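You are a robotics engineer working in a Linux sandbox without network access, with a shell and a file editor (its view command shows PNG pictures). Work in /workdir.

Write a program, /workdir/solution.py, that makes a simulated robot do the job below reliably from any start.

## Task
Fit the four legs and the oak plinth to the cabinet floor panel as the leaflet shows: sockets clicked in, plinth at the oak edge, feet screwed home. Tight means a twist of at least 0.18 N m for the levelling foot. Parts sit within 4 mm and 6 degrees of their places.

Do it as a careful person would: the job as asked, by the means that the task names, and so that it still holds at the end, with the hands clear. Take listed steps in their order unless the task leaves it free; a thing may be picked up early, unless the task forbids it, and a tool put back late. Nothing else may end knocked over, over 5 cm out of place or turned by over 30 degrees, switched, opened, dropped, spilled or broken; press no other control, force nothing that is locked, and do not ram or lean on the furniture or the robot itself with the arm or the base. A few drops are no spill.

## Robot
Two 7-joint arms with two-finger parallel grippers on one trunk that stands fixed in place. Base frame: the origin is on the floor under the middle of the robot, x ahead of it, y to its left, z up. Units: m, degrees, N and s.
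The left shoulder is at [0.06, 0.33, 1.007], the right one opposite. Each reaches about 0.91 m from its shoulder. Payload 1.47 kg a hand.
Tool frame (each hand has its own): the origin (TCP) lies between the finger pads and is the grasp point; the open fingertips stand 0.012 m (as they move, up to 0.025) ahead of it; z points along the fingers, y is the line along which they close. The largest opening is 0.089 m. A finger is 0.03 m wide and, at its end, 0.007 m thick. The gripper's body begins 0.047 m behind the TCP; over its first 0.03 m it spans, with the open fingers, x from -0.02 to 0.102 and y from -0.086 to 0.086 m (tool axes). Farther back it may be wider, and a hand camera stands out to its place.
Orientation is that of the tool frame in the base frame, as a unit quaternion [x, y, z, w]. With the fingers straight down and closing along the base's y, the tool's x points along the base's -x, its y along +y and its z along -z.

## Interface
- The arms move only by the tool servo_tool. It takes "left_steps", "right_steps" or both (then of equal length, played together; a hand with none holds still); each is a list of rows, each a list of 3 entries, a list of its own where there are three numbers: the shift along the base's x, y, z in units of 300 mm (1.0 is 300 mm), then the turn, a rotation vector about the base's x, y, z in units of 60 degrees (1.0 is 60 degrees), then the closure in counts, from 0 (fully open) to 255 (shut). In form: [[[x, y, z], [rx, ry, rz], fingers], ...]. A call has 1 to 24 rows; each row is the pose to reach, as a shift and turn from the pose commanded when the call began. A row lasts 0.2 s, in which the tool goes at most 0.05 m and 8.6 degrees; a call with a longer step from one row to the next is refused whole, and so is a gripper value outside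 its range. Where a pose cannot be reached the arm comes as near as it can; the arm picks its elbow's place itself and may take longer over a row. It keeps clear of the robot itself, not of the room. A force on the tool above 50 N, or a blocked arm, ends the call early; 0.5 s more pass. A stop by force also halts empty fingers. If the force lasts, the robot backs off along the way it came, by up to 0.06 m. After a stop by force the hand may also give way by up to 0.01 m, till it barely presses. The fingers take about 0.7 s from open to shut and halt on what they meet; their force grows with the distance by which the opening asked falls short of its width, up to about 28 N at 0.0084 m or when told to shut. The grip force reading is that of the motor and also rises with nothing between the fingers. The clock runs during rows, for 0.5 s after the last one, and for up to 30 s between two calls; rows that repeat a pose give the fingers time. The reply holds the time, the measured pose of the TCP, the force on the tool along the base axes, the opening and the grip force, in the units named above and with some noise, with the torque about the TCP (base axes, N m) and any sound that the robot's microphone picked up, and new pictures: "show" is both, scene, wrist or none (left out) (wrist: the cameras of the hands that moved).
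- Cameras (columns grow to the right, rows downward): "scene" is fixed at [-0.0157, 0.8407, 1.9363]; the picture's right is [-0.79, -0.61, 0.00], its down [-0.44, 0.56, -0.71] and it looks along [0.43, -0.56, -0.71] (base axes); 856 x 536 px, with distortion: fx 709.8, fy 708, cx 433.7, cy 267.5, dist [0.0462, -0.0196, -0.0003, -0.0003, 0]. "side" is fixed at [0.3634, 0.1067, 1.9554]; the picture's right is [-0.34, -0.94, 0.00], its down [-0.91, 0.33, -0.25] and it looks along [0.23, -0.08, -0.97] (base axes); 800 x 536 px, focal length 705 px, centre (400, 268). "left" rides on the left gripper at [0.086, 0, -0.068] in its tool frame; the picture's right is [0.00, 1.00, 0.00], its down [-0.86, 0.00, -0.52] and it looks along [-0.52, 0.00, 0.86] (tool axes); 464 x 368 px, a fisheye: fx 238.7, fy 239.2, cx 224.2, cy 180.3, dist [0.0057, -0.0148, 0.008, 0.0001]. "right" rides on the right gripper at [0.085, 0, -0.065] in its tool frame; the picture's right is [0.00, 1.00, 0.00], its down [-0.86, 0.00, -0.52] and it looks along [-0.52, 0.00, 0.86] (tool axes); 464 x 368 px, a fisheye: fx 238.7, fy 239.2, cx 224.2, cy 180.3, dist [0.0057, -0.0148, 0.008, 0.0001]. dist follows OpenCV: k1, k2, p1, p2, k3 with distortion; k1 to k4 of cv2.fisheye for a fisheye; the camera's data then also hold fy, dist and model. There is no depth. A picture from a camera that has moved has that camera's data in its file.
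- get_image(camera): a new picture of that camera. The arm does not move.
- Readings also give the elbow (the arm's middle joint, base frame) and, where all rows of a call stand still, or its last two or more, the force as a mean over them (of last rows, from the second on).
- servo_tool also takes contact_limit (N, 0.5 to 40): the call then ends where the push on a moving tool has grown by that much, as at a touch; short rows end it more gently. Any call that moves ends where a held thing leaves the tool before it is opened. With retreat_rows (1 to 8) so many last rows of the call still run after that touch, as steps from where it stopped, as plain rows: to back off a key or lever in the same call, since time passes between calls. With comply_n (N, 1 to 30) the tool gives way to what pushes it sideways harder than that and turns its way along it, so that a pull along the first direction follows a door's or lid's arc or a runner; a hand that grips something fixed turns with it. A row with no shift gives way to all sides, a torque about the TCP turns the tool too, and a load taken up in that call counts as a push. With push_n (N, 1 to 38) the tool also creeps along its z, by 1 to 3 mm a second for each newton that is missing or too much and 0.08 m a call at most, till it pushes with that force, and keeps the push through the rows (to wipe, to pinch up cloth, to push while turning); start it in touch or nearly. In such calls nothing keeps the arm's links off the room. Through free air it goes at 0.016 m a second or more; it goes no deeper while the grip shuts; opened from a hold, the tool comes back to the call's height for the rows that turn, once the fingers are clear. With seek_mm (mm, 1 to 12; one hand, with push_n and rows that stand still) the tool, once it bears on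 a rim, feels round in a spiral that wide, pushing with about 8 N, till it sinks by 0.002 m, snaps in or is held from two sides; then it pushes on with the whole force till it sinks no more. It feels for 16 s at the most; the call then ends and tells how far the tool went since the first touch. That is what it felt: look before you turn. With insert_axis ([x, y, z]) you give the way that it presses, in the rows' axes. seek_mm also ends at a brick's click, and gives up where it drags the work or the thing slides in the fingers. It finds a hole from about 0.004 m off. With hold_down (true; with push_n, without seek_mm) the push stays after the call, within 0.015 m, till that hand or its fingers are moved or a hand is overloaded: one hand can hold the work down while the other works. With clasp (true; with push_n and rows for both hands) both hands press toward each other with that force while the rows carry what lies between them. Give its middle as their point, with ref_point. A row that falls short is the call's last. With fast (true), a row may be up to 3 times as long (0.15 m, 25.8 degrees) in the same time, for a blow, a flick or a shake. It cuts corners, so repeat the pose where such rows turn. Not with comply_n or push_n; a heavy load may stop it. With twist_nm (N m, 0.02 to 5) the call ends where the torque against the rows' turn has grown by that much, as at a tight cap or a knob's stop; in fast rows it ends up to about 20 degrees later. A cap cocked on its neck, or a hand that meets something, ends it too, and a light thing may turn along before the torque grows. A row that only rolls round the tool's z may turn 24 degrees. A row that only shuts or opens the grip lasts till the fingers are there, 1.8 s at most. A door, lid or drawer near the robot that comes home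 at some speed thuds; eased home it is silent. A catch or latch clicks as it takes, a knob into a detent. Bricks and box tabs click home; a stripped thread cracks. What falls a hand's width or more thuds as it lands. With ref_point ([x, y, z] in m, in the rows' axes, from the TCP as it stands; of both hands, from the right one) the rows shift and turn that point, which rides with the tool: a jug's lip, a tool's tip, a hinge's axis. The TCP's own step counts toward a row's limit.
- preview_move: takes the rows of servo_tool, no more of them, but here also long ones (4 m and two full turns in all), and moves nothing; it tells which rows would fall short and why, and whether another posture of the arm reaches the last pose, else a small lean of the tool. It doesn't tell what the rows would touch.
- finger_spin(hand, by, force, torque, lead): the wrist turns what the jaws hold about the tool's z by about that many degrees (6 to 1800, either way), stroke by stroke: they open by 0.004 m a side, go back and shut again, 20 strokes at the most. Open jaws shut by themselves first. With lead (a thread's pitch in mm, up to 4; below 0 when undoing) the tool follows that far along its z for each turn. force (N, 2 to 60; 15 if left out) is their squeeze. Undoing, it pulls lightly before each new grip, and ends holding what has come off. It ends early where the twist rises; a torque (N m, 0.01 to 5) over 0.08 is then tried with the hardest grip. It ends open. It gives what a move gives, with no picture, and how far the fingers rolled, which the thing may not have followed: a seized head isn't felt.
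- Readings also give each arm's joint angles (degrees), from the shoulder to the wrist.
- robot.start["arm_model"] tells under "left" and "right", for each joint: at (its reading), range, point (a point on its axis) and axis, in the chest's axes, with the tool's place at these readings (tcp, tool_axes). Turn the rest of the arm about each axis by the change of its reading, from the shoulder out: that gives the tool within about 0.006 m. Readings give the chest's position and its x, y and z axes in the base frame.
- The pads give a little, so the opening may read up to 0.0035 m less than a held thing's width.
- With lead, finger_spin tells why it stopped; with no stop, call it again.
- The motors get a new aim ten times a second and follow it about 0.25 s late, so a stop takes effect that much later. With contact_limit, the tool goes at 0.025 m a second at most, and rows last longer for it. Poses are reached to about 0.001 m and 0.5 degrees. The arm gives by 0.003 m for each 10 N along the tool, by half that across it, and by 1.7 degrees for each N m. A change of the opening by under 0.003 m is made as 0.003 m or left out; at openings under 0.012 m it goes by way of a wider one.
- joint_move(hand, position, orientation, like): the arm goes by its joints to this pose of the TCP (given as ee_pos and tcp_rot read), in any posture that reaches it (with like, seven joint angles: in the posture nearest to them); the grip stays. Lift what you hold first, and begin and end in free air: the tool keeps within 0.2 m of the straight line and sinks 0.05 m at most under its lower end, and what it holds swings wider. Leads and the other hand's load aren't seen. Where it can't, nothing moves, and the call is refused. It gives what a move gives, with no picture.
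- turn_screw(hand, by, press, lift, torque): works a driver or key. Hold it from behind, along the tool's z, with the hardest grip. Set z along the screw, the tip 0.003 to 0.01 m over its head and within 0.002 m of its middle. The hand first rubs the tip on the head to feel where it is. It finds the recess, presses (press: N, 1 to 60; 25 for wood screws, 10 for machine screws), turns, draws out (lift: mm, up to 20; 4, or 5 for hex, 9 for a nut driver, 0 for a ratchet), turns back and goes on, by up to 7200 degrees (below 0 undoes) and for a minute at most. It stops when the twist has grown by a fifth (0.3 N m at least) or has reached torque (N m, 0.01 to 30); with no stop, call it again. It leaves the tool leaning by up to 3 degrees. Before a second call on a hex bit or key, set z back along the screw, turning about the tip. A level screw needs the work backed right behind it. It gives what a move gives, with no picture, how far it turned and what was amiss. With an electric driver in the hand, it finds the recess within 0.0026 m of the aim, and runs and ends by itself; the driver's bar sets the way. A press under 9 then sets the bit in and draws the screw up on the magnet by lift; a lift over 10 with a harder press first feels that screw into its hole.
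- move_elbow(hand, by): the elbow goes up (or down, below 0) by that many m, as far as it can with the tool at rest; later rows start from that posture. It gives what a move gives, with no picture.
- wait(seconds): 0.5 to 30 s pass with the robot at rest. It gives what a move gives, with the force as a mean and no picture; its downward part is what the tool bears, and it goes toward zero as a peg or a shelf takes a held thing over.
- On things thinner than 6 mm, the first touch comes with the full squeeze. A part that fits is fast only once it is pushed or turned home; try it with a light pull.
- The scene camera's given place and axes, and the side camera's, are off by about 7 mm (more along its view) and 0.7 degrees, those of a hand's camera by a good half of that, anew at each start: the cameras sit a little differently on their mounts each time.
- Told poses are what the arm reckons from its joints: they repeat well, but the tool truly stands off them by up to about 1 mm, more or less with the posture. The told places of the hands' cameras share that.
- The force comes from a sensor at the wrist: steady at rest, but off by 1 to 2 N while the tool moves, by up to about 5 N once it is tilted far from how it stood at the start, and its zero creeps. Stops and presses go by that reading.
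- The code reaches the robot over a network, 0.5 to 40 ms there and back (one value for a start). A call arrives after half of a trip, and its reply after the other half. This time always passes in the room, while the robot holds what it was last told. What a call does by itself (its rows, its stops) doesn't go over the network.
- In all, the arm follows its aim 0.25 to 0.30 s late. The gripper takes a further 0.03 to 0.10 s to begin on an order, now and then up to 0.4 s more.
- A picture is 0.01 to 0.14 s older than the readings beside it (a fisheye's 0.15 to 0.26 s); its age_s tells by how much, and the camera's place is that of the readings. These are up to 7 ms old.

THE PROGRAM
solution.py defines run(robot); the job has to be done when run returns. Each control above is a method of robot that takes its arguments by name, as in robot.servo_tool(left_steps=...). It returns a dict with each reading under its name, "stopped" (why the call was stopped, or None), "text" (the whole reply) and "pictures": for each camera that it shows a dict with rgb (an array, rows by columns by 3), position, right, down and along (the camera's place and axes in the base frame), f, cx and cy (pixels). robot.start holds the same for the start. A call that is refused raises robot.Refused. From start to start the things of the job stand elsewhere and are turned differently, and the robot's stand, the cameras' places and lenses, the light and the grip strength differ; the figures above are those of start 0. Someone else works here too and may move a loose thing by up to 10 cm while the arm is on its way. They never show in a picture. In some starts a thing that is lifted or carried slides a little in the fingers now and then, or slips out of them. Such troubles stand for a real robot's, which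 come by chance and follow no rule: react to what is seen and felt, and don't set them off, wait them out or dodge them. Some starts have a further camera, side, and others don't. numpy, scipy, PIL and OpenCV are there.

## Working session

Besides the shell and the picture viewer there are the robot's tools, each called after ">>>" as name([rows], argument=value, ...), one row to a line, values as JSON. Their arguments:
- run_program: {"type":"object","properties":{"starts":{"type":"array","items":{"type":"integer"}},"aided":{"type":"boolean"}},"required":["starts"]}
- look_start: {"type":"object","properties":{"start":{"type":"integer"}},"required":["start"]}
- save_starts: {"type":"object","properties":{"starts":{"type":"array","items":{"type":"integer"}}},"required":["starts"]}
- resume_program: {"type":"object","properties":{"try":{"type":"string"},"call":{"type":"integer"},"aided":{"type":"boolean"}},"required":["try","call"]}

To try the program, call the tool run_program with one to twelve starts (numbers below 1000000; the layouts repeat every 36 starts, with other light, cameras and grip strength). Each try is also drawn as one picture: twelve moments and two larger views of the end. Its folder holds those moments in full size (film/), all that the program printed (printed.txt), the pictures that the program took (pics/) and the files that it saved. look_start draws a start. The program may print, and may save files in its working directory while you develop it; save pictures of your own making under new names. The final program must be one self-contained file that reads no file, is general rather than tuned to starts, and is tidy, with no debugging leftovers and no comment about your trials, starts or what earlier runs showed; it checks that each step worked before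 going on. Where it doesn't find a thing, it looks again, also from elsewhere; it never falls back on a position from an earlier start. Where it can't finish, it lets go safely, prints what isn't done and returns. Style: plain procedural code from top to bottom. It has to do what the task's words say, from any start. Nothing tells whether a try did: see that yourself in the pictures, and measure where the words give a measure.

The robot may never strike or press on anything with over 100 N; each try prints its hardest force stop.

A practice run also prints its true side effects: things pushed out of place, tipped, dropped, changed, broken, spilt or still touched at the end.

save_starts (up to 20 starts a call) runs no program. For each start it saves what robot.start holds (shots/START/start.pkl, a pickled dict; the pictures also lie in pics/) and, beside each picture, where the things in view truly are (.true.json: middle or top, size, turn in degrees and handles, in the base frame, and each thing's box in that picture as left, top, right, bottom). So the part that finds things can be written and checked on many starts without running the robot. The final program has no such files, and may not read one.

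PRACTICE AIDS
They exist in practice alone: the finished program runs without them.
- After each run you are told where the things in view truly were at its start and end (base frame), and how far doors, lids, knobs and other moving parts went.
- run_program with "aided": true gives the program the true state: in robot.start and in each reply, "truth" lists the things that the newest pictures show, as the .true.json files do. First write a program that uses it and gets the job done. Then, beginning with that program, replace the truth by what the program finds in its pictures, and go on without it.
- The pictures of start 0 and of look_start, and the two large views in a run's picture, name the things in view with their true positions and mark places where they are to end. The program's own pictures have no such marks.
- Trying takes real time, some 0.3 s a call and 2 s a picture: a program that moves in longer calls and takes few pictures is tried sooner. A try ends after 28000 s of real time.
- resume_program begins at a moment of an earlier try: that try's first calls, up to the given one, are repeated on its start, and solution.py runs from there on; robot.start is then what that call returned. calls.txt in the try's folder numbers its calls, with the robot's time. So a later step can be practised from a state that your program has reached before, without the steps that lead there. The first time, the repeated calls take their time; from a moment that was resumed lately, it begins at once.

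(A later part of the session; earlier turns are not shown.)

```bash
cd /workdir; mkdir -p tmp; cat > tmp/summ.py <<'E'
import json,glob,pickle,numpy as np
for s in range(36):
    th={}
    for c in ['scene','side','left','right']:
        try: j=json.load(open(f'shots/{s}/pics/000_{c}.true.json'))
        except Exception as e: print('no',c); continue
        for t in j['things']:
            th[(t['name'],tuple(t['centre']))]=t
    st=pickle.load(open(f'shots/{s}/start.pkl','rb'))
    print('==',s,list(st['pictures']),st['left_ee_pos'],st['right_ee_pos'],st['chest position'],st['pictures']['scene']['position'], st['pictures']['side']['position'])
    for n in ['cabinet floor panel','oak plinth','leg socket','leg tube','levelling foot']:
        L=[t for k,t in th.items() if k[0]==n]
        print('  ',n,L[0]['size'],L[0]['foot_top_z'],[ (t['centre'][0],t['centre'][1],int(t['yaw'])) for t in L])
    o=[k for k in th if k[0] not in ['cabinet floor panel','oak plinth','leg socket','leg tube','levelling foot']]
    if o: print('   other',o)
E
python3 tmp/summ.py
```

```text
== 0 ['scene', 'right', 'left', 'side'] [0.3289, 0.6266, 1.0259] [0.437, -0.1514, 1.0538] [0.0001, -0.0001, 1.007] [-0.0157  0.8407  1.9363] [0.3634 0.1067 1.9554]
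   cabinet floor panel [0.3, 0.244, 0.018] [0.74, 0.758] [(0.721, -0.051, -90)]
   oak plinth [0.3, 0.068, 0.08] [0.748, 0.828] [(0.715, -0.419, 0)]
   leg socket [0.054, 0.054, 0.04] [0.746, 0.786] [(0.682, 0.283, -90), (0.682, 0.197, -90), (0.768, 0.283, -90), (0.768, 0.197, -90)]
   leg tube [0.03, 0.03, 0.093] [0.74, 0.833] [(0.552, 0.027, -110), (0.584, 0.162, -93), (0.601, 0.239, -71), (0.726, 0.404, -104)]
   levelling foot [0.054, 0.054, 0.034] [0.74, 0.774] [(0.589, -0.277, -69), (0.673, -0.27, -103), (0.766, -0.262, -87), (0.874, -0.288, -106)]
== 1 ['scene', 'right', 'left', 'side'] [0.4857, 0.2766, 1.0082] [0.4455, -0.1241, 1.0459] [-0.0002, -0.0002, 1.0071] [ 0.4263 -0.7056  1.5528] [0.4622 0.1531 1.8353]
   cabinet floor panel [0.3, 0.244, 0.018] [0.74, 0.758] [(0.663, -0.058, -88)]
   oak plinth [0.3, 0.068, 0.08] [0.748, 0.828] [(0.715, -0.419, 0)]
   leg socket [0.054, 0.054, 0.04] [0.746, 0.786] [(0.682, 0.283, -90), (0.682, 0.197, -90), (0.768, 0.283, -90), (0.768, 0.197, -90)]
   leg tube [0.03, 0.03, 0.093] [0.74, 0.833] [(0.583, 0.151, -110), (0.545, 0.224, -98), (0.587, 0.288, -75), (0.669, 0.374, -106)]
   levelling foot [0.054, 0.054, 0.034] [0.74, 0.774] [(0.593, -0.287, -89), (0.672, -0.263, -116), (0.756, -0.289, -93), (0.834, -0.293, -104)]
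== 2 ['scene', 'right', 'left', 'side'] [0.4568, 0.2762, 0.9988] [0.4399, -0.1435, 1.0133] [-0.0002, 0.0002, 1.0068] [ 0.3777 -0.7222  1.4858] [0.3317 0.092  1.781 ]
   cabinet floor panel [0.3, 0.244, 0.018] [0.74, 0.758] [(0.675, -0.076, -100)]
   oak plinth [0.3, 0.068, 0.08] [0.748, 0.828] [(0.715, -0.419, 0)]
   leg socket [0.054, 0.054, 0.04] [0.746, 0.786] [(0.682, 0.283, -90), (0.682, 0.197, -90), (0.768, 0.283, -90), (0.768, 0.197, -90)]
   leg tube [0.03, 0.03, 0.093] [0.74, 0.833] [(0.556, 0.133, -83), (0.602, 0.214, -78), (0.59, 0.288, -117), (0.633, 0.351, -72)]
   levelling foot [0.054, 0.054, 0.034] [0.74, 0.774] [(0.584, -0.303, -83), (0.682, -0.295, -89), (0.758, -0.322, -83), (0.836, -0.331, -92)]
== 3 ['scene', 'right', 'left', 'side'] [0.3396, 0.6174, 1.0198] [0.4189, -0.1966, 1.0318] [-0.0, -0.0001, 1.0072] [ 0.6009 -0.6676  1.6835] [0.2868 0.0595 1.9307]
   cabinet floor panel [0.3, 0.244, 0.018] [0.74, 0.758] [(0.681, -0.072, -85)]
   oak plinth [0.3, 0.068, 0.08] [0.748, 0.828] [(0.715, -0.419, 0)]
   leg socket [0.054, 0.054, 0.04] [0.746, 0.786] [(0.682, 0.283, -90), (0.682, 0.197, -90), (0.768, 0.283, -90), (0.768, 0.197, -90)]
   leg tube [0.03, 0.03, 0.093] [0.74, 0.833] [(0.655, 0.129, -122), (0.598, 0.136, -111), (0.56, 0.19, -94), (0.636, 0.403, -65)]
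   levelling foot [0.054, 0.054, 0.034] [0.74, 0.774] [(0.575, -0.317, -90), (0.658, -0.326, -58), (0.755, -0.322, -67), (0.876, -0.327, -102)]
== 4 ['scene', 'right', 'left', 'side'] [0.418, 0.1994, 1.0583] [0.621, -0.2352, 0.9901] [-0.0, 0.0002, 1.007] [0.3989 0.6567 1.4954] [0.3606 0.08   1.798 ]
   cabinet floor panel [0.3, 0.244, 0.018] [0.74, 0.758] [(0.688, -0.077, -101)]
   oak plinth [0.3, 0.068, 0.08] [0.748, 0.828] [(0.715, -0.419, 0)]
   leg socket [0.054, 0.054, 0.04] [0.746, 0.786] [(0.682, 0.283, -90), (0.682, 0.197, -90), (0.768, 0.283, -90), (0.768, 0.197, -90)]
   leg tube [0.03, 0.03, 0.093] [0.74, 0.833] [(0.581, 0.141, -109), (0.593, 0.228, -112), (0.584, 0.293, -70), (0.686, 0.378, -82)]
   levelling foot [0.054, 0.054, 0.034] [0.74, 0.774] [(0.573, -0.336, -108), (0.658, -0.312, -84), (0.747, -0.31, -82), (0.845, -0.333, -65)]
== 5 ['scene', 'right', 'left', 'side'] [0.4109, 0.2124, 1.0269] [0.4289, -0.1741, 1.0397] [0.0001, 0.0, 1.0069] [ 0.6339 -0.8077  1.4346] [ 0.476  -0.0798  1.8371]
   cabinet floor panel [0.3, 0.244, 0.018] [0.74, 0.758] [(0.679, -0.089, -92)]
   oak plinth [0.3, 0.068, 0.08] [0.748, 0.828] [(0.715, -0.419, 0)]
   leg socket [0.054, 0.054, 0.04] [0.746, 0.786] [(0.682, 0.283, -90), (0.682, 0.197, -90), (0.768, 0.283, -90), (0.768, 0.197, -90)]
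   leg tube [0.03, 0.03, 0.093] [0.74, 0.833] [(0.607, 0.143, -80), (0.581, 0.225, -124), (0.551, 0.293, -117), (0.592, 0.373, -84)]
   levelling foot [0.054, 0.054, 0.034] [0.74, 0.774] [(0.582, -0.294, -81), (0.677, -0.32, -89), (0.751, -0.331, -91), (0.887, -0.31, -115)]
== 6 ['scene', 'right', 'left', 'side'] [0.3348, 0.6227, 1.0361] [0.4595, -0.6567, 1.086] [0.0, -0.0001, 1.0068] [0.4731 0.8926 1.6286] [ 0.3923 -0.0207  2.0591]
   cabinet floor panel [0.3, 0.244, 0.018] [0.74, 0.758] [(0.706, -0.088, -80)]
   oak plinth [0.3, 0.068, 0.08] [0.748, 0.828] [(0.715, -0.419, 0)]
   leg socket [0.054, 0.054, 0.04] [0.746, 0.786] [(0.682, 0.283, -90), (0.682, 0.197, -90), (0.768, 0.283, -90), (0.768, 0.197, -90)]
   leg tube [0.03, 0.03, 0.093] [0.74, 0.833] [(0.572, 0.164, -114), (0.602, 0.227, -73), (0.587, 0.287, -115), (0.716, 0.393, -90)]
   levelling foot [0.054, 0.054, 0.034] [0.74, 0.774] [(0.56, -0.301, -89), (0.646, -0.318, -55), (0.728, -0.307, -87), (0.823, -0.329, -89)]
== 7 ['scene', 'right', 'left', 'side'] [0.4132, 0.208, 1.0648] [0.3782, -0.1013, 1.0668] [0.0001, -0.0, 1.0069] [0.4782 0.5071 1.6656] [ 0.3983 -0.2576  1.7868]
   cabinet floor panel [0.3, 0.244, 0.018] [0.74, 0.758] [(0.721, -0.073, -74)]
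   oak plinth [0.3, 0.068, 0.08] [0.748, 0.828] [(0.715, -0.419, 0)]
   leg socket [0.054, 0.054, 0.04] [0.746, 0.786] [(0.682, 0.283, -90), (0.682, 0.197, -90), (0.768, 0.283, -90), (0.768, 0.197, -90)]
   leg tube [0.03, 0.03, 0.093] [0.74, 0.833] [(0.582, 0.143, -112), (0.555, 0.212, -117), (0.6, 0.299, -82), (0.707, 0.382, -117)]
   levelling foot [0.054, 0.054, 0.034] [0.74, 0.774] [(0.583, -0.31, -116), (0.67, -0.295, -93), (0.755, -0.328, -111), (0.837, -0.326, -86)]
== 8 ['scene', 'right', 'left', 'side'] [0.3352, 0.6209, 1.0548] [0.4315, -0.169, 1.0473] [-0.0001, 0.0001, 1.007] [ 0.3767 -0.8168  1.4503] [0.2709 0.1981 1.9262]
   cabinet floor panel [0.3, 0.244, 0.018] [0.74, 0.758] [(0.72, -0.092, -86)]
   oak plinth [0.3, 0.068, 0.08] [0.748, 0.828] [(0.715, -0.419, 0)]
   leg socket [0.054, 0.054, 0.04] [0.746, 0.786] [(0.682, 0.283, -90), (0.682, 0.197, -90), (0.768, 0.283, -90), (0.768, 0.197, -90)]
   leg tube [0.03, 0.03, 0.093] [0.74, 0.833] [(0.686, 0.106, -56), (0.595, 0.221, -112), (0.559, 0.275, -98), (0.663, 0.406, -63)]
   levelling foot [0.054, 0.054, 0.034] [0.74, 0.774] [(0.582, -0.305, -95), (0.674, -0.314, -75), (0.752, -0.3, -90), (0.849, -0.304, -57)]
== 9 ['scene', 'right', 'left', 'side'] [0.3343, 0.6216, 1.0121] [0.4237, -0.1865, 1.0811] [-0.0001, -0.0001, 1.0069] [ 0.3808 -0.7734  1.4957] [0.3222 0.3093 1.9136]
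   cabinet floor panel [0.3, 0.244, 0.018] [0.74, 0.758] [(0.698, -0.082, -78)]
   oak plinth [0.3, 0.068, 0.08] [0.748, 0.828] [(0.715, -0.419, 0)]
   leg socket [0.054, 0.054, 0.04] [0.746, 0.786] [(0.682, 0.283, -90), (0.682, 0.197, -90), (0.768, 0.283, -90), (0.768, 0.197, -90)]
   leg tube [0.03, 0.03, 0.093] [0.74, 0.833] [(0.57, 0.129, -87), (0.588, 0.178, -86), (0.578, 0.284, -76), (0.645, 0.373, -80)]
   levelling foot [0.054, 0.054, 0.034] [0.74, 0.774] [(0.582, -0.312, -82), (0.659, -0.33, -90), (0.755, -0.337, -82), (0.833, -0.322, -84)]
== 10 ['scene', 'right', 'left', 'side'] [0.4197, 0.262, 1.0881] [0.3744, -0.5789, 1.0875] [0.0001, -0.0001, 1.0069] [ 0.4608 -1.1658  1.7501] [ 0.331  -0.3349  1.8698]
   cabinet floor panel [0.3, 0.244, 0.018] [0.74, 0.758] [(0.713, -0.063, -82)]
   oak plinth [0.3, 0.068, 0.08] [0.748, 0.828] [(0.715, -0.419, 0)]
   leg socket [0.054, 0.054, 0.04] [0.746, 0.786] [(0.682, 0.283, -90), (0.682, 0.197, -90), (0.768, 0.283, -90), (0.768, 0.197, -90)]
   leg tube [0.03, 0.03, 0.093] [0.74, 0.833] [(0.618, 0.139, -109), (0.615, 0.235, -86), (0.556, 0.251, -95), (0.624, 0.396, -106)]
   levelling foot [0.054, 0.054, 0.034] [0.74, 0.774] [(0.569, -0.297, -84), (0.646, -0.278, -99), (0.742, -0.33, -115), (0.853, -0.289, -91)]
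== 11 ['scene', 'right', 'left', 'side'] [0.393, 0.2439, 1.0695] [0.4883, -0.1211, 1.0027] [0.0, 0.0, 1.0069] [0.446  0.6208 1.5344] [0.5084 0.0181 1.831 ]
   cabinet floor panel [0.3, 0.244, 0.018] [0.74, 0.758] [(0.72, -0.062, -109)]
   oak plinth [0.3, 0.068, 0.08] [0.748, 0.828] [(0.715, -0.419, 0)]
   leg socket [0.054, 0.054, 0.04] [0.746, 0.786] [(0.682, 0.283, -90), (0.682, 0.197, -90), (0.768, 0.283, -90), (0.768, 0.197, -90)]
   leg tube [0.03, 0.03, 0.093] [0.74, 0.833] [(0.569, 0.16, -109), (0.576, 0.218, -90), (0.593, 0.299, -110), (0.667, 0.366, -92)]
   levelling foot [0.054, 0.054, 0.034] [0.74, 0.774] [(0.581, -0.328, -98), (0.671, -0.311, -96), (0.754, -0.311, -96), (0.882, -0.3, -126)]
== 12 ['scene', 'right', 'left', 'side'] [0.4682, 0.2582, 0.9977] [0.4321, -0.1649, 1.041] [0.0001, 0.0002, 1.0069] [ 0.3785 -0.8101  1.3561] [ 0.3279 -0.2528  1.7486]
   cabinet floor panel [0.3, 0.244, 0.018] [0.74, 0.758] [(0.674, -0.08, -99)]
   oak plinth [0.3, 0.068, 0.08] [0.748, 0.828] [(0.715, -0.419, 0)]
   leg socket [0.054, 0.054, 0.04] [0.746, 0.786] [(0.682, 0.283, -90), (0.682, 0.197, -90), (0.768, 0.283, -90), (0.768, 0.197, -90)]
   leg tube [0.03, 0.03, 0.093] [0.74, 0.833] [(0.664, 0.127, -107), (0.559, 0.173, -125), (0.596, 0.243, -103), (0.584, 0.311, -97)]
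   levelling foot [0.054, 0.054, 0.034] [0.74, 0.774] [(0.588, -0.341, -92), (0.661, -0.317, -83), (0.742, -0.342, -89), (0.895, -0.313, -60)]
== 13 ['scene', 'right', 'left', 'side'] [0.4534, 0.2896, 0.9872] [0.4471, -0.1194, 1.0511] [-0.0, -0.0, 1.0072] [0.3203 0.8554 1.8142] [ 0.1724 -0.2864  2.1067]
   cabinet floor panel [0.3, 0.244, 0.018] [0.74, 0.758] [(0.708, -0.09, -81)]
   oak plinth [0.3, 0.068, 0.08] [0.748, 0.828] [(0.715, -0.419, 0)]
   leg socket [0.054, 0.054, 0.04] [0.746, 0.786] [(0.682, 0.283, -90), (0.682, 0.197, -90), (0.768, 0.283, -90), (0.768, 0.197, -90)]
   leg tube [0.03, 0.03, 0.093] [0.74, 0.833] [(0.589, 0.136, -79), (0.588, 0.2, -105), (0.562, 0.287, -88), (0.591, 0.375, -70)]
   levelling foot [0.054, 0.054, 0.034] [0.74, 0.774] [(0.579, -0.322, -93), (0.677, -0.303, -93), (0.751, -0.315, -89), (0.828, -0.314, -93)]
== 14 ['scene', 'right', 'left', 'side'] [0.5559, 0.332, 1.0007] [0.442, -0.1386, 0.9953] [-0.0, -0.0001, 1.0069] [0.5205 1.1372 2.134 ] [0.3569 0.0062 1.8197]
   cabinet floor panel [0.3, 0.244, 0.018] [0.74, 0.758] [(0.67, -0.068, -93)]
   oak plinth [0.3, 0.068, 0.08] [0.748, 0.828] [(0.715, -0.419, 0)]
   leg socket [0.054, 0.054, 0.04] [0.746, 0.786] [(0.682, 0.283, -90), (0.682, 0.197, -90), (0.768, 0.283, -90), (0.768, 0.197, -90)]
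   leg tube [0.03, 0.03, 0.093] [0.74, 0.833] [(0.564, 0.123, -110), (0.588, 0.214, -81), (0.597, 0.274, -68), (0.59, 0.345, -80)]
   levelling foot [0.054, 0.054, 0.034] [0.74, 0.774] [(0.583, -0.314, -87), (0.664, -0.295, -75), (0.75, -0.303, -112), (0.853, -0.316, -122)]
== 15 ['scene', 'right', 'left', 'side'] [0.4209, 0.1917, 1.0423] [0.574, -0.2819, 1.0078] [0.0001, -0.0003, 1.007] [0.3323 0.6744 1.967 ] [0.9147 0.2408 1.7869]
   cabinet floor panel [0.3, 0.244, 0.018] [0.74, 0.758] [(0.716, -0.091, -90)]
   oak plinth [0.3, 0.068, 0.08] [0.748, 0.828] [(0.715, -0.419, 0)]
   leg socket [0.054, 0.054, 0.04] [0.746, 0.786] [(0.682, 0.283, -90), (0.682, 0.197, -90), (0.768, 0.283, -90), (0.768, 0.197, -90)]
   leg tube [0.03, 0.03, 0.093] [0.74, 0.833] [(0.703, 0.117, -123), (0.601, 0.233, -93), (0.586, 0.164, -100), (0.633, 0.4, -113)]
   levelling foot [0.054, 0.054, 0.034] [0.74, 0.774] [(0.572, -0.305, -82), (0.646, -0.287, -92), (0.749, -0.323, -122), (0.874, -0.317, -65)]
== 16 ['scene', 'right', 'left', 'side'] [0.422, 0.1904, 1.0583] [0.486, -0.2232, 1.0037] [0.0, -0.0001, 1.007] [1.2874 0.2873 1.4794] [ 0.3282 -0.4417  2.1096]
   cabinet floor panel [0.3, 0.244, 0.018] [0.74, 0.758] [(0.7, -0.091, -84)]
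   oak plinth [0.3, 0.068, 0.08] [0.748, 0.828] [(0.715, -0.419, 0)]
   leg socket [0.054, 0.054, 0.04] [0.746, 0.786] [(0.682, 0.283, -90), (0.682, 0.197, -90), (0.768, 0.283, -90), (0.768, 0.197, -90)]
   leg tube [0.03, 0.03, 0.093] [0.74, 0.833] [(0.586, 0.118, -121), (0.593, 0.19, -119), (0.561, 0.254, -117), (0.587, 0.351, -105)]
   levelling foot [0.054, 0.054, 0.034] [0.74, 0.774] [(0.589, -0.317, -87), (0.666, -0.307, -86), (0.761, -0.325, -97), (0.841, -0.307, -96)]
== 17 ['scene', 'right', 'left', 'side'] [0.4099, 0.2146, 1.089] [0.4511, -0.1042, 1.0204] [-0.0002, 0.0, 1.007] [ 0.582  -0.8329  1.3819] [ 0.248  -0.1482  2.1242]
   cabinet floor panel [0.3, 0.244, 0.018] [0.74, 0.758] [(0.693, -0.048, -88)]
   oak plinth [0.3, 0.068, 0.08] [0.748, 0.828] [(0.715, -0.419, 0)]
   leg socket [0.054, 0.054, 0.04] [0.746, 0.786] [(0.682, 0.283, -90), (0.682, 0.197, -90), (0.768, 0.283, -90), (0.768, 0.197, -90)]
   leg tube [0.03, 0.03, 0.093] [0.74, 0.833] [(0.545, 0.178, -91), (0.578, 0.236, -86), (0.575, 0.292, -73), (0.574, 0.36, -103)]
   levelling foot [0.054, 0.054, 0.034] [0.74, 0.774] [(0.582, -0.288, -89), (0.661, -0.332, -87), (0.735, -0.29, -95), (0.894, -0.201, -73)]
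== 18 ['scene', 'right', 'left', 'side'] [0.3376, 0.6187, 1.087] [0.4446, -0.1297, 1.0613] [-0.0002, 0.0001, 1.0071] [ 0.4637 -0.7992  1.525 ] [ 0.3964 -0.1828  1.9432]
   cabinet floor panel [0.3, 0.244, 0.018] [0.74, 0.758] [(0.745, -0.09, -93)]
   oak plinth [0.3, 0.068, 0.08] [0.748, 0.828] [(0.715, -0.419, 0)]
   leg socket [0.054, 0.054, 0.04] [0.746, 0.786] [(0.682, 0.283, -90), (0.682, 0.197, -90), (0.768, 0.283, -90), (0.768, 0.197, -90)]
   leg tube [0.03, 0.03, 0.093] [0.74, 0.833] [(0.564, 0.139, -98), (0.613, 0.173, -96), (0.604, 0.241, -74), (0.642, 0.386, -103)]
   levelling foot [0.054, 0.054, 0.034] [0.74, 0.774] [(0.587, -0.326, -81), (0.668, -0.305, -94), (0.754, -0.328, -109), (0.899, -0.318, -106)]
== 19 ['scene', 'right', 'left', 'side'] [0.4088, 0.2167, 1.0885] [0.4757, -0.179, 0.9899] [-0.0001, 0.0001, 1.0071] [0.5309 0.7646 1.4158] [0.4571 0.2251 1.8098]
   cabinet floor panel [0.3, 0.244, 0.018] [0.74, 0.758] [(0.682, -0.091, -82)]
   oak plinth [0.3, 0.068, 0.08] [0.748, 0.828] [(0.715, -0.419, 0)]
   leg socket [0.054, 0.054, 0.04] [0.746, 0.786] [(0.682, 0.283, -90), (0.682, 0.197, -90), (0.768, 0.283, -90), (0.768, 0.197, -90)]
   leg tube [0.03, 0.03, 0.093] [0.74, 0.833] [(0.624, 0.127, -68), (0.593, 0.186, -102), (0.581, 0.256, -95), (0.604, 0.39, -86)]
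   levelling foot [0.054, 0.054, 0.034] [0.74, 0.774] [(0.577, -0.313, -97), (0.669, -0.311, -104), (0.752, -0.3, -89), (0.914, -0.291, -86)]
== 20 ['scene', 'right', 'left', 'side'] [0.4081, 0.2186, 1.078] [0.45, -0.1095, 0.9814] [0.0, 0.0001, 1.0071] [0.4908 0.6806 1.5059] [0.3488 0.0317 1.8129]
   cabinet floor panel [0.3, 0.244, 0.018] [0.74, 0.758] [(0.672, -0.046, -94)]
   oak plinth [0.3, 0.068, 0.08] [0.748, 0.828] [(0.715, -0.419, 0)]
   leg socket [0.054, 0.054, 0.04] [0.746, 0.786] [(0.682, 0.283, -90), (0.682, 0.197, -90), (0.768, 0.283, -90), (0.768, 0.197, -90)]
   leg tube [0.03, 0.03, 0.093] [0.74, 0.833] [(0.56, 0.168, -81), (0.544, 0.233, -96), (0.555, 0.293, -77), (0.599, 0.355, -106)]
   levelling foot [0.054, 0.054, 0.034] [0.74, 0.774] [(0.566, -0.34, -86), (0.674, -0.334, -107), (0.757, -0.283, -105), (0.886, -0.307, -103)]
== 21 ['scene', 'right', 'left', 'side'] [0.3289, 0.6272, 1.03] [0.3729, -0.1196, 1.0782] [-0.0, -0.0001, 1.0073] [0.474  0.9901 1.492 ] [0.4295 0.3528 1.9484]
   cabinet floor panel [0.3, 0.244, 0.018] [0.74, 0.758] [(0.73, -0.057, -90)]
   oak plinth [0.3, 0.068, 0.08] [0.748, 0.828] [(0.715, -0.419, 0)]
   leg socket [0.054, 0.054, 0.04] [0.746, 0.786] [(0.682, 0.283, -90), (0.682, 0.197, -90), (0.768, 0.283, -90), (0.768, 0.197, -90)]
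   leg tube [0.03, 0.03, 0.093] [0.74, 0.833] [(0.567, 0.048, -117), (0.554, 0.16, -67), (0.576, 0.275, -94), (0.691, 0.363, -104)]
   levelling foot [0.054, 0.054, 0.034] [0.74, 0.774] [(0.573, -0.318, -112), (0.663, -0.292, -77), (0.751, -0.261, -74), (0.851, -0.262, -73)]
== 22 ['scene', 'right', 'left', 'side'] [0.445, 0.2327, 1.0873] [0.4558, -0.1829, 0.996] [-0.0, 0.0001, 1.0071] [ 0.5235 -0.5909  1.6609] [7.1350e-01 1.2000e-03 1.8485e+00]
   cabinet floor panel [0.3, 0.244, 0.018] [0.74, 0.758] [(0.693, -0.089, -89)]
   oak plinth [0.3, 0.068, 0.08] [0.748, 0.828] [(0.715, -0.419, 0)]
   leg socket [0.054, 0.054, 0.04] [0.746, 0.786] [(0.682, 0.283, -90), (0.682, 0.197, -90), (0.768, 0.283, -90), (0.768, 0.197, -90)]
   leg tube [0.03, 0.03, 0.093] [0.74, 0.833] [(0.608, 0.097, -103), (0.596, 0.191, -104), (0.61, 0.249, -92), (0.613, 0.363, -102)]
   levelling foot [0.054, 0.054, 0.034] [0.74, 0.774] [(0.569, -0.328, -84), (0.659, -0.322, -94), (0.764, -0.338, -97), (0.866, -0.305, -108)]
== 23 ['scene', 'right', 'left', 'side'] [0.3927, 0.2452, 1.0884] [0.4391, -0.1463, 1.0265] [-0.0001, 0.0001, 1.007] [0.5662 0.9097 1.7994] [ 0.4524 -0.0209  1.8453]
   cabinet floor panel [0.3, 0.244, 0.018] [0.74, 0.758] [(0.685, -0.047, -85)]
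   oak plinth [0.3, 0.068, 0.08] [0.748, 0.828] [(0.715, -0.419, 0)]
   leg socket [0.054, 0.054, 0.04] [0.746, 0.786] [(0.682, 0.283, -90), (0.682, 0.197, -90), (0.768, 0.283, -90), (0.768, 0.197, -90)]
   leg tube [0.03, 0.03, 0.093] [0.74, 0.833] [(0.587, 0.157, -89), (0.569, 0.222, -99), (0.598, 0.283, -92), (0.673, 0.357, -86)]
   levelling foot [0.054, 0.054, 0.034] [0.74, 0.774] [(0.569, -0.297, -68), (0.662, -0.272, -86), (0.753, -0.261, -73), (0.845, -0.255, -81)]
== 24 ['scene', 'right', 'left', 'side'] [0.455, 0.247, 1.0699] [0.5078, -0.1708, 0.9794] [-0.0001, 0.0002, 1.0069] [ 0.5152 -1.116   1.5776] [ 0.5384 -0.3578  1.7743]
   cabinet floor panel [0.3, 0.244, 0.018] [0.74, 0.758] [(0.695, -0.063, -87)]
   oak plinth [0.3, 0.068, 0.08] [0.748, 0.828] [(0.715, -0.419, 0)]
   leg socket [0.054, 0.054, 0.04] [0.746, 0.786] [(0.682, 0.283, -90), (0.682, 0.197, -90), (0.768, 0.283, -90), (0.768, 0.197, -90)]
   leg tube [0.03, 0.03, 0.093] [0.74, 0.833] [(0.606, 0.143, -67), (0.58, 0.222, -80), (0.567, 0.285, -108), (0.585, 0.347, -61)]
   levelling foot [0.054, 0.054, 0.034] [0.74, 0.774] [(0.589, -0.291, -97), (0.669, -0.266, -103), (0.751, -0.319, -86), (0.844, -0.332, -77)]
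== 25 ['scene', 'right', 'left', 'side'] [0.4489, 0.2209, 1.0449] [0.446, -0.1226, 0.9919] [-0.0, 0.0001, 1.007] [0.4267 0.7039 1.4811] [ 0.4793 -0.2899  1.8016]
   cabinet floor panel [0.3, 0.244, 0.018] [0.74, 0.758] [(0.709, -0.078, -77)]
   oak plinth [0.3, 0.068, 0.08] [0.748, 0.828] [(0.715, -0.419, 0)]
   leg socket [0.054, 0.054, 0.04] [0.746, 0.786] [(0.682, 0.283, -90), (0.682, 0.197, -90), (0.768, 0.283, -90), (0.768, 0.197, -90)]
   leg tube [0.03, 0.03, 0.093] [0.74, 0.833] [(0.577, 0.166, -90), (0.587, 0.218, -87), (0.599, 0.284, -83), (0.731, 0.409, -96)]
   levelling foot [0.054, 0.054, 0.034] [0.74, 0.774] [(0.581, -0.32, -73), (0.673, -0.298, -87), (0.756, -0.303, -91), (0.871, -0.311, -124)]
== 26 ['scene', 'right', 'left', 'side'] [0.4011, 0.2302, 1.0826] [0.4422, -0.1365, 1.0053] [0.0001, -0.0001, 1.007] [0.4041 0.6781 1.4936] [0.3654 0.0665 1.8086]
   cabinet floor panel [0.3, 0.244, 0.018] [0.74, 0.758] [(0.713, -0.066, -102)]
   oak plinth [0.3, 0.068, 0.08] [0.748, 0.828] [(0.715, -0.419, 0)]
   leg socket [0.054, 0.054, 0.04] [0.746, 0.786] [(0.682, 0.283, -90), (0.682, 0.197, -90), (0.768, 0.283, -90), (0.768, 0.197, -90)]
   leg tube [0.03, 0.03, 0.093] [0.74, 0.833] [(0.545, 0.178, -85), (0.619, 0.143, -111), (0.596, 0.292, -116), (0.668, 0.394, -60)]
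   levelling foot [0.054, 0.054, 0.034] [0.74, 0.774] [(0.574, -0.301, -93), (0.658, -0.303, -110), (0.757, -0.306, -83), (0.879, -0.3, -64)]
== 27 ['scene', 'right', 'left', 'side'] [0.468, 0.2506, 1.0212] [0.378, -0.103, 1.0881] [0.0001, 0.0001, 1.007] [0.5043 0.5693 1.5669] [ 0.4352 -0.0573  1.8093]
   cabinet floor panel [0.3, 0.244, 0.018] [0.74, 0.758] [(0.695, -0.088, -85)]
   oak plinth [0.3, 0.068, 0.08] [0.748, 0.828] [(0.715, -0.419, 0)]
   leg socket [0.054, 0.054, 0.04] [0.746, 0.786] [(0.682, 0.283, -90), (0.682, 0.197, -90), (0.768, 0.283, -90), (0.768, 0.197, -90)]
   leg tube [0.03, 0.03, 0.093] [0.74, 0.833] [(0.695, 0.114, -116), (0.597, 0.121, -107), (0.584, 0.245, -61), (0.561, 0.321, -93)]
   levelling foot [0.054, 0.054, 0.034] [0.74, 0.774] [(0.559, -0.323, -80), (0.667, -0.311, -88), (0.758, -0.332, -88), (0.902, -0.289, -115)]
== 28 ['scene', 'right', 'left', 'side'] [0.5538, 0.3152, 0.9808] [0.4531, -0.197, 0.9883] [0.0002, -0.0001, 1.007] [ 0.5292 -0.6013  1.6548] [ 0.4234 -0.0234  1.8219]
   cabinet floor panel [0.3, 0.244, 0.018] [0.74, 0.758] [(0.729, -0.067, -104)]
   oak plinth [0.3, 0.068, 0.08] [0.748, 0.828] [(0.715, -0.419, 0)]
   leg socket [0.054, 0.054, 0.04] [0.746, 0.786] [(0.682, 0.283, -90), (0.682, 0.197, -90), (0.768, 0.283, -90), (0.768, 0.197, -90)]
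   leg tube [0.03, 0.03, 0.093] [0.74, 0.833] [(0.608, 0.154, -103), (0.549, 0.181, -113), (0.548, 0.291, -107), (0.6, 0.337, -101)]
   levelling foot [0.054, 0.054, 0.034] [0.74, 0.774] [(0.572, -0.309, -91), (0.652, -0.318, -78), (0.741, -0.315, -64), (0.893, -0.29, -95)]
== 29 ['scene', 'right', 'left', 'side'] [0.4013, 0.2301, 1.0884] [0.4468, -0.1207, 0.9913] [-0.0001, -0.0001, 1.0072] [0.3781 0.4599 1.679 ] [ 0.3943 -0.1436  1.8215]
   cabinet floor panel [0.3, 0.244, 0.018] [0.74, 0.758] [(0.734, -0.082, -81)]
   oak plinth [0.3, 0.068, 0.08] [0.748, 0.828] [(0.715, -0.419, 0)]
   leg socket [0.054, 0.054, 0.04] [0.746, 0.786] [(0.682, 0.283, -90), (0.682, 0.197, -90), (0.768, 0.283, -90), (0.768, 0.197, -90)]
   leg tube [0.03, 0.03, 0.093] [0.74, 0.833] [(0.626, 0.12, -99), (0.616, 0.219, -89), (0.553, 0.268, -89), (0.704, 0.376, -96)]
   levelling foot [0.054, 0.054, 0.034] [0.74, 0.774] [(0.565, -0.34, -87), (0.644, -0.333, -86), (0.73, -0.308, -67), (0.88, -0.329, -63)]
== 30 ['scene', 'right', 'left', 'side'] [0.482, 0.2317, 0.9955] [0.4661, -0.6487, 1.0004] [0.0002, 0.0002, 1.007] [ 0.7431 -0.9585  1.5184] [ 0.3405 -0.2039  1.882 ]
   cabinet floor panel [0.3, 0.244, 0.018] [0.74, 0.758] [(0.733, -0.074, -105)]
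   oak plinth [0.3, 0.068, 0.08] [0.748, 0.828] [(0.715, -0.419, 0)]
   leg socket [0.054, 0.054, 0.04] [0.746, 0.786] [(0.682, 0.283, -90), (0.682, 0.197, -90), (0.768, 0.283, -90), (0.768, 0.197, -90)]
   leg tube [0.03, 0.03, 0.093] [0.74, 0.833] [(0.58, 0.137, -81), (0.571, 0.204, -94), (0.652, 0.349, -86), (0.553, 0.294, -113)]
   levelling foot [0.054, 0.054, 0.034] [0.74, 0.774] [(0.58, -0.298, -96), (0.664, -0.321, -79), (0.754, -0.322, -106), (0.868, -0.34, -97)]
== 31 ['scene', 'right', 'left', 'side'] [0.3915, 0.2468, 1.075] [0.4493, -0.1118, 1.0204] [-0.0001, -0.0, 1.007] [ 0.9528 -0.5641  1.6228] [ 0.3952 -0.1258  1.827 ]
   cabinet floor panel [0.3, 0.244, 0.018] [0.74, 0.758] [(0.713, -0.055, -84)]
   oak plinth [0.3, 0.068, 0.08] [0.748, 0.828] [(0.715, -0.419, 0)]
   leg socket [0.054, 0.054, 0.04] [0.746, 0.786] [(0.682, 0.283, -90), (0.682, 0.197, -90), (0.768, 0.283, -90), (0.768, 0.197, -90)]
   leg tube [0.03, 0.03, 0.093] [0.74, 0.833] [(0.596, 0.167, -92), (0.578, 0.23, -89), (0.581, 0.291, -82), (0.642, 0.389, -74)]
   levelling foot [0.054, 0.054, 0.034] [0.74, 0.774] [(0.558, -0.311, -90), (0.661, -0.279, -87), (0.761, -0.306, -79), (0.899, -0.287, -50)]
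== 32 ['scene', 'right', 'left', 'side'] [0.4609, 0.293, 0.9827] [0.4438, -0.1303, 0.9916] [0.0, 0.0002, 1.0071] [0.2914 0.8864 1.7915] [ 0.3983 -0.3332  1.7922]
   cabinet floor panel [0.3, 0.244, 0.018] [0.74, 0.758] [(0.699, -0.081, -78)]
   oak plinth [0.3, 0.068, 0.08] [0.748, 0.828] [(0.715, -0.419, 0)]
   leg socket [0.054, 0.054, 0.04] [0.746, 0.786] [(0.682, 0.283, -90), (0.682, 0.197, -90), (0.768, 0.283, -90), (0.768, 0.197, -90)]
   leg tube [0.03, 0.03, 0.093] [0.74, 0.833] [(0.567, 0.161, -84), (0.567, 0.226, -83), (0.558, 0.297, -111), (0.615, 0.388, -58)]
   levelling foot [0.054, 0.054, 0.034] [0.74, 0.774] [(0.583, -0.336, -98), (0.664, -0.309, -77), (0.757, -0.326, -93), (0.895, -0.304, -99)]
== 33 ['scene', 'right', 'left', 'side'] [0.4603, 0.2062, 1.061] [0.3709, -0.1258, 1.0874] [0.0001, 0.0, 1.0071] [ 0.4226 -0.774   1.4233] [ 0.4397 -0.2817  1.7842]
   cabinet floor panel [0.3, 0.244, 0.018] [0.74, 0.758] [(0.72, -0.079, -88)]
   oak plinth [0.3, 0.068, 0.08] [0.748, 0.828] [(0.715, -0.419, 0)]
   leg socket [0.054, 0.054, 0.04] [0.746, 0.786] [(0.682, 0.283, -90), (0.682, 0.197, -90), (0.768, 0.283, -90), (0.768, 0.197, -90)]
   leg tube [0.03, 0.03, 0.093] [0.74, 0.833] [(0.721, 0.111, -117), (0.585, 0.123, -55), (0.586, 0.26, -110), (0.711, 0.362, -82)]
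   levelling foot [0.054, 0.054, 0.034] [0.74, 0.774] [(0.578, -0.332, -88), (0.674, -0.309, -85), (0.751, -0.298, -86), (0.831, -0.337, -76)]
== 34 ['scene', 'right', 'left', 'side'] [0.4099, 0.2148, 1.0895] [0.467, -0.6478, 1.0098] [-0.0, 0.0, 1.007] [ 0.2878 -1.0176  1.8672] [ 0.2531 -0.0637  1.8361]
   cabinet floor panel [0.3, 0.244, 0.018] [0.74, 0.758] [(0.709, -0.075, -91)]
   oak plinth [0.3, 0.068, 0.08] [0.748, 0.828] [(0.715, -0.419, 0)]
   leg socket [0.054, 0.054, 0.04] [0.746, 0.786] [(0.682, 0.283, -90), (0.682, 0.197, -90), (0.768, 0.283, -90), (0.768, 0.197, -90)]
   leg tube [0.03, 0.03, 0.093] [0.74, 0.833] [(0.614, 0.112, -107), (0.59, 0.177, -113), (0.56, 0.303, -90), (0.653, 0.365, -87)]
   levelling foot [0.054, 0.054, 0.034] [0.74, 0.774] [(0.578, -0.305, -64), (0.677, -0.271, -92), (0.752, -0.325, -82), (0.834, -0.293, -84)]
== 35 ['scene', 'right', 'left', 'side'] [0.4303, 0.1701, 1.0181] [0.4456, -0.1258, 1.0529] [-0.0001, -0.0, 1.0069] [ 0.6416 -0.8471  1.3558] [ 0.5    -0.0543  1.8224]
   cabinet floor panel [0.3, 0.244, 0.018] [0.74, 0.758] [(0.698, -0.09, -85)]
   oak plinth [0.3, 0.068, 0.08] [0.748, 0.828] [(0.715, -0.419, 0)]
   leg socket [0.054, 0.054, 0.04] [0.746, 0.786] [(0.682, 0.283, -90), (0.682, 0.197, -90), (0.768, 0.283, -90), (0.768, 0.197, -90)]
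   leg tube [0.03, 0.03, 0.093] [0.74, 0.833] [(0.563, 0.124, -91), (0.56, 0.231, -113), (0.571, 0.179, -82), (0.615, 0.347, -100)]
   levelling foot [0.054, 0.054, 0.034] [0.74, 0.774] [(0.593, -0.327, -96), (0.677, -0.308, -94), (0.752, -0.3, -90), (0.869, -0.299, -97)]
```

```bash
cd /workdir; python3 -c "
from PIL import Image
im=Image.open('shots/0/pics/000_side.png'); im.crop((130,0,690,370)).resize((1680,1110),Image.LANCZOS).save('tmp/a.png')
"
```

```text
(no output)
```

View /workdir/tmp/a.png

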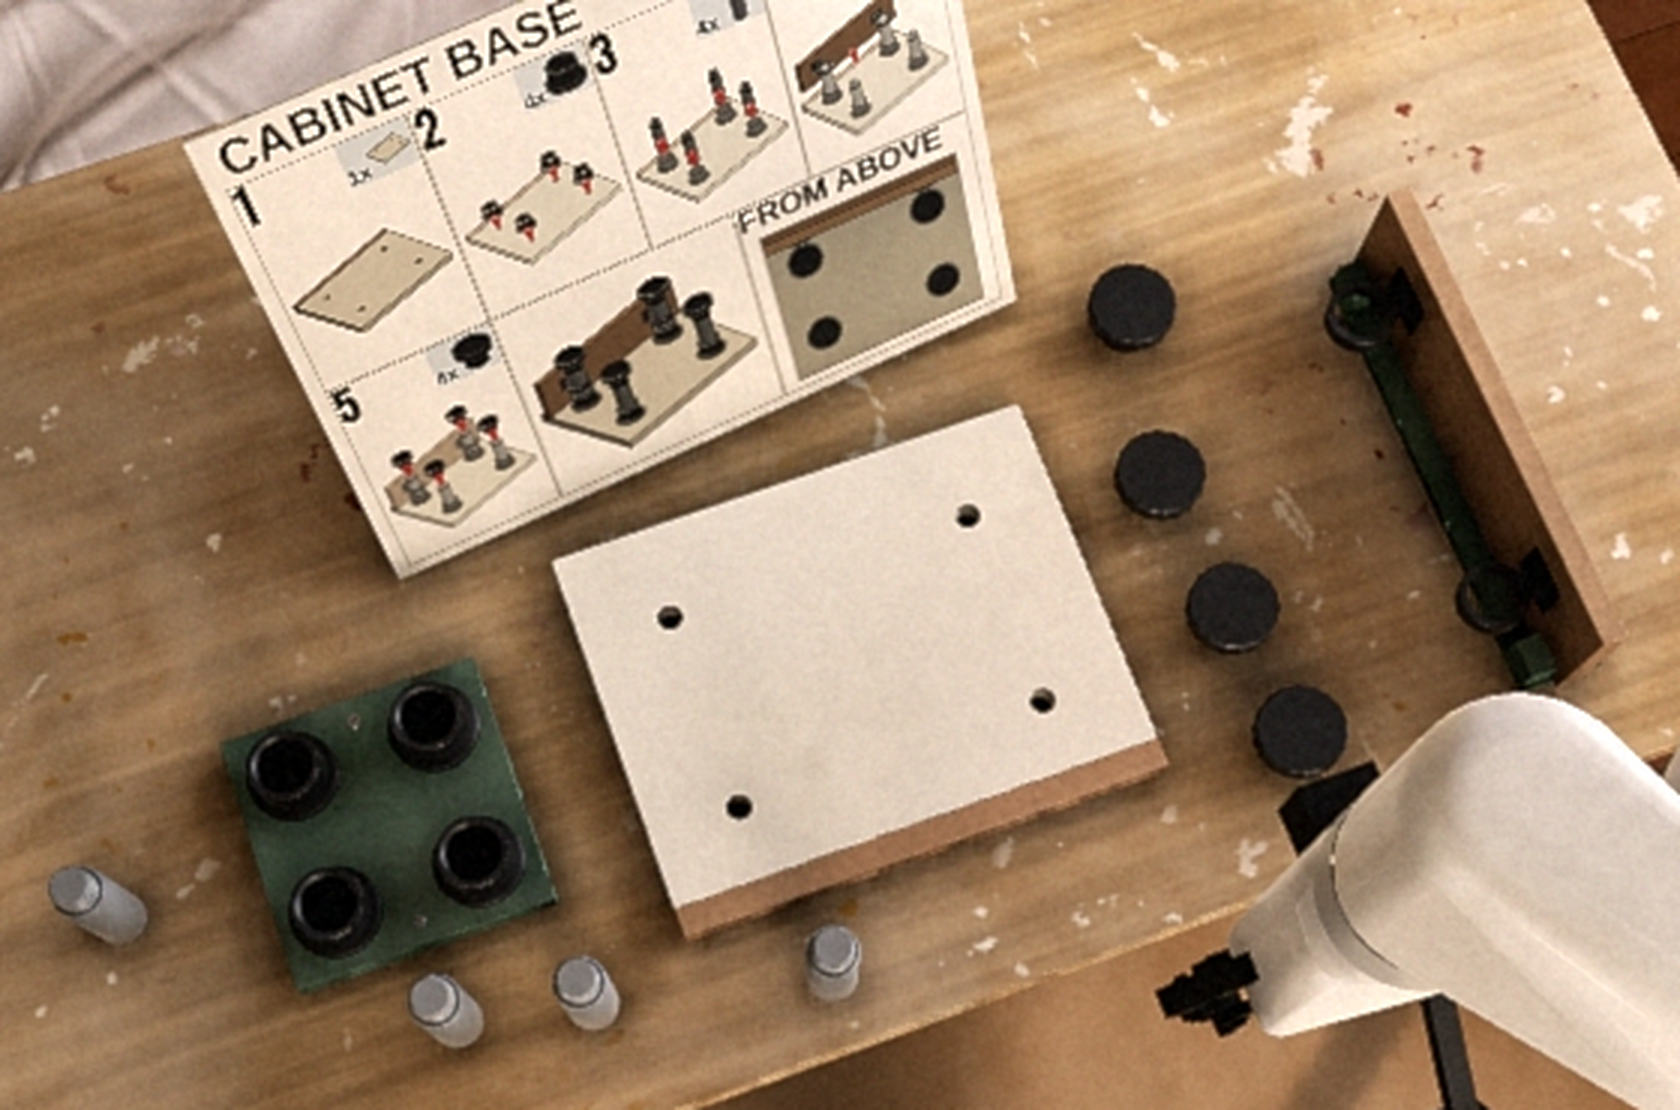

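```bash
cd /workdir; python3 -c "
from PIL import Image
for cam,(w,h) in [('side',(500,335)),('scene',(500,313))]:
  for k in range(3):
    M=Image.new('RGB',(w*4,h*3))
    for i in range(12):
        s=k*12+i
        M.paste(Image.open(f'shots/{s}/pics/000_{cam}.png').resize((w,h),Image.LANCZOS),((i%4)*w,(i//4)*h))
    M.save(f'tmp/m_{cam}{k}.png')
"
```

```text
(no output)
```

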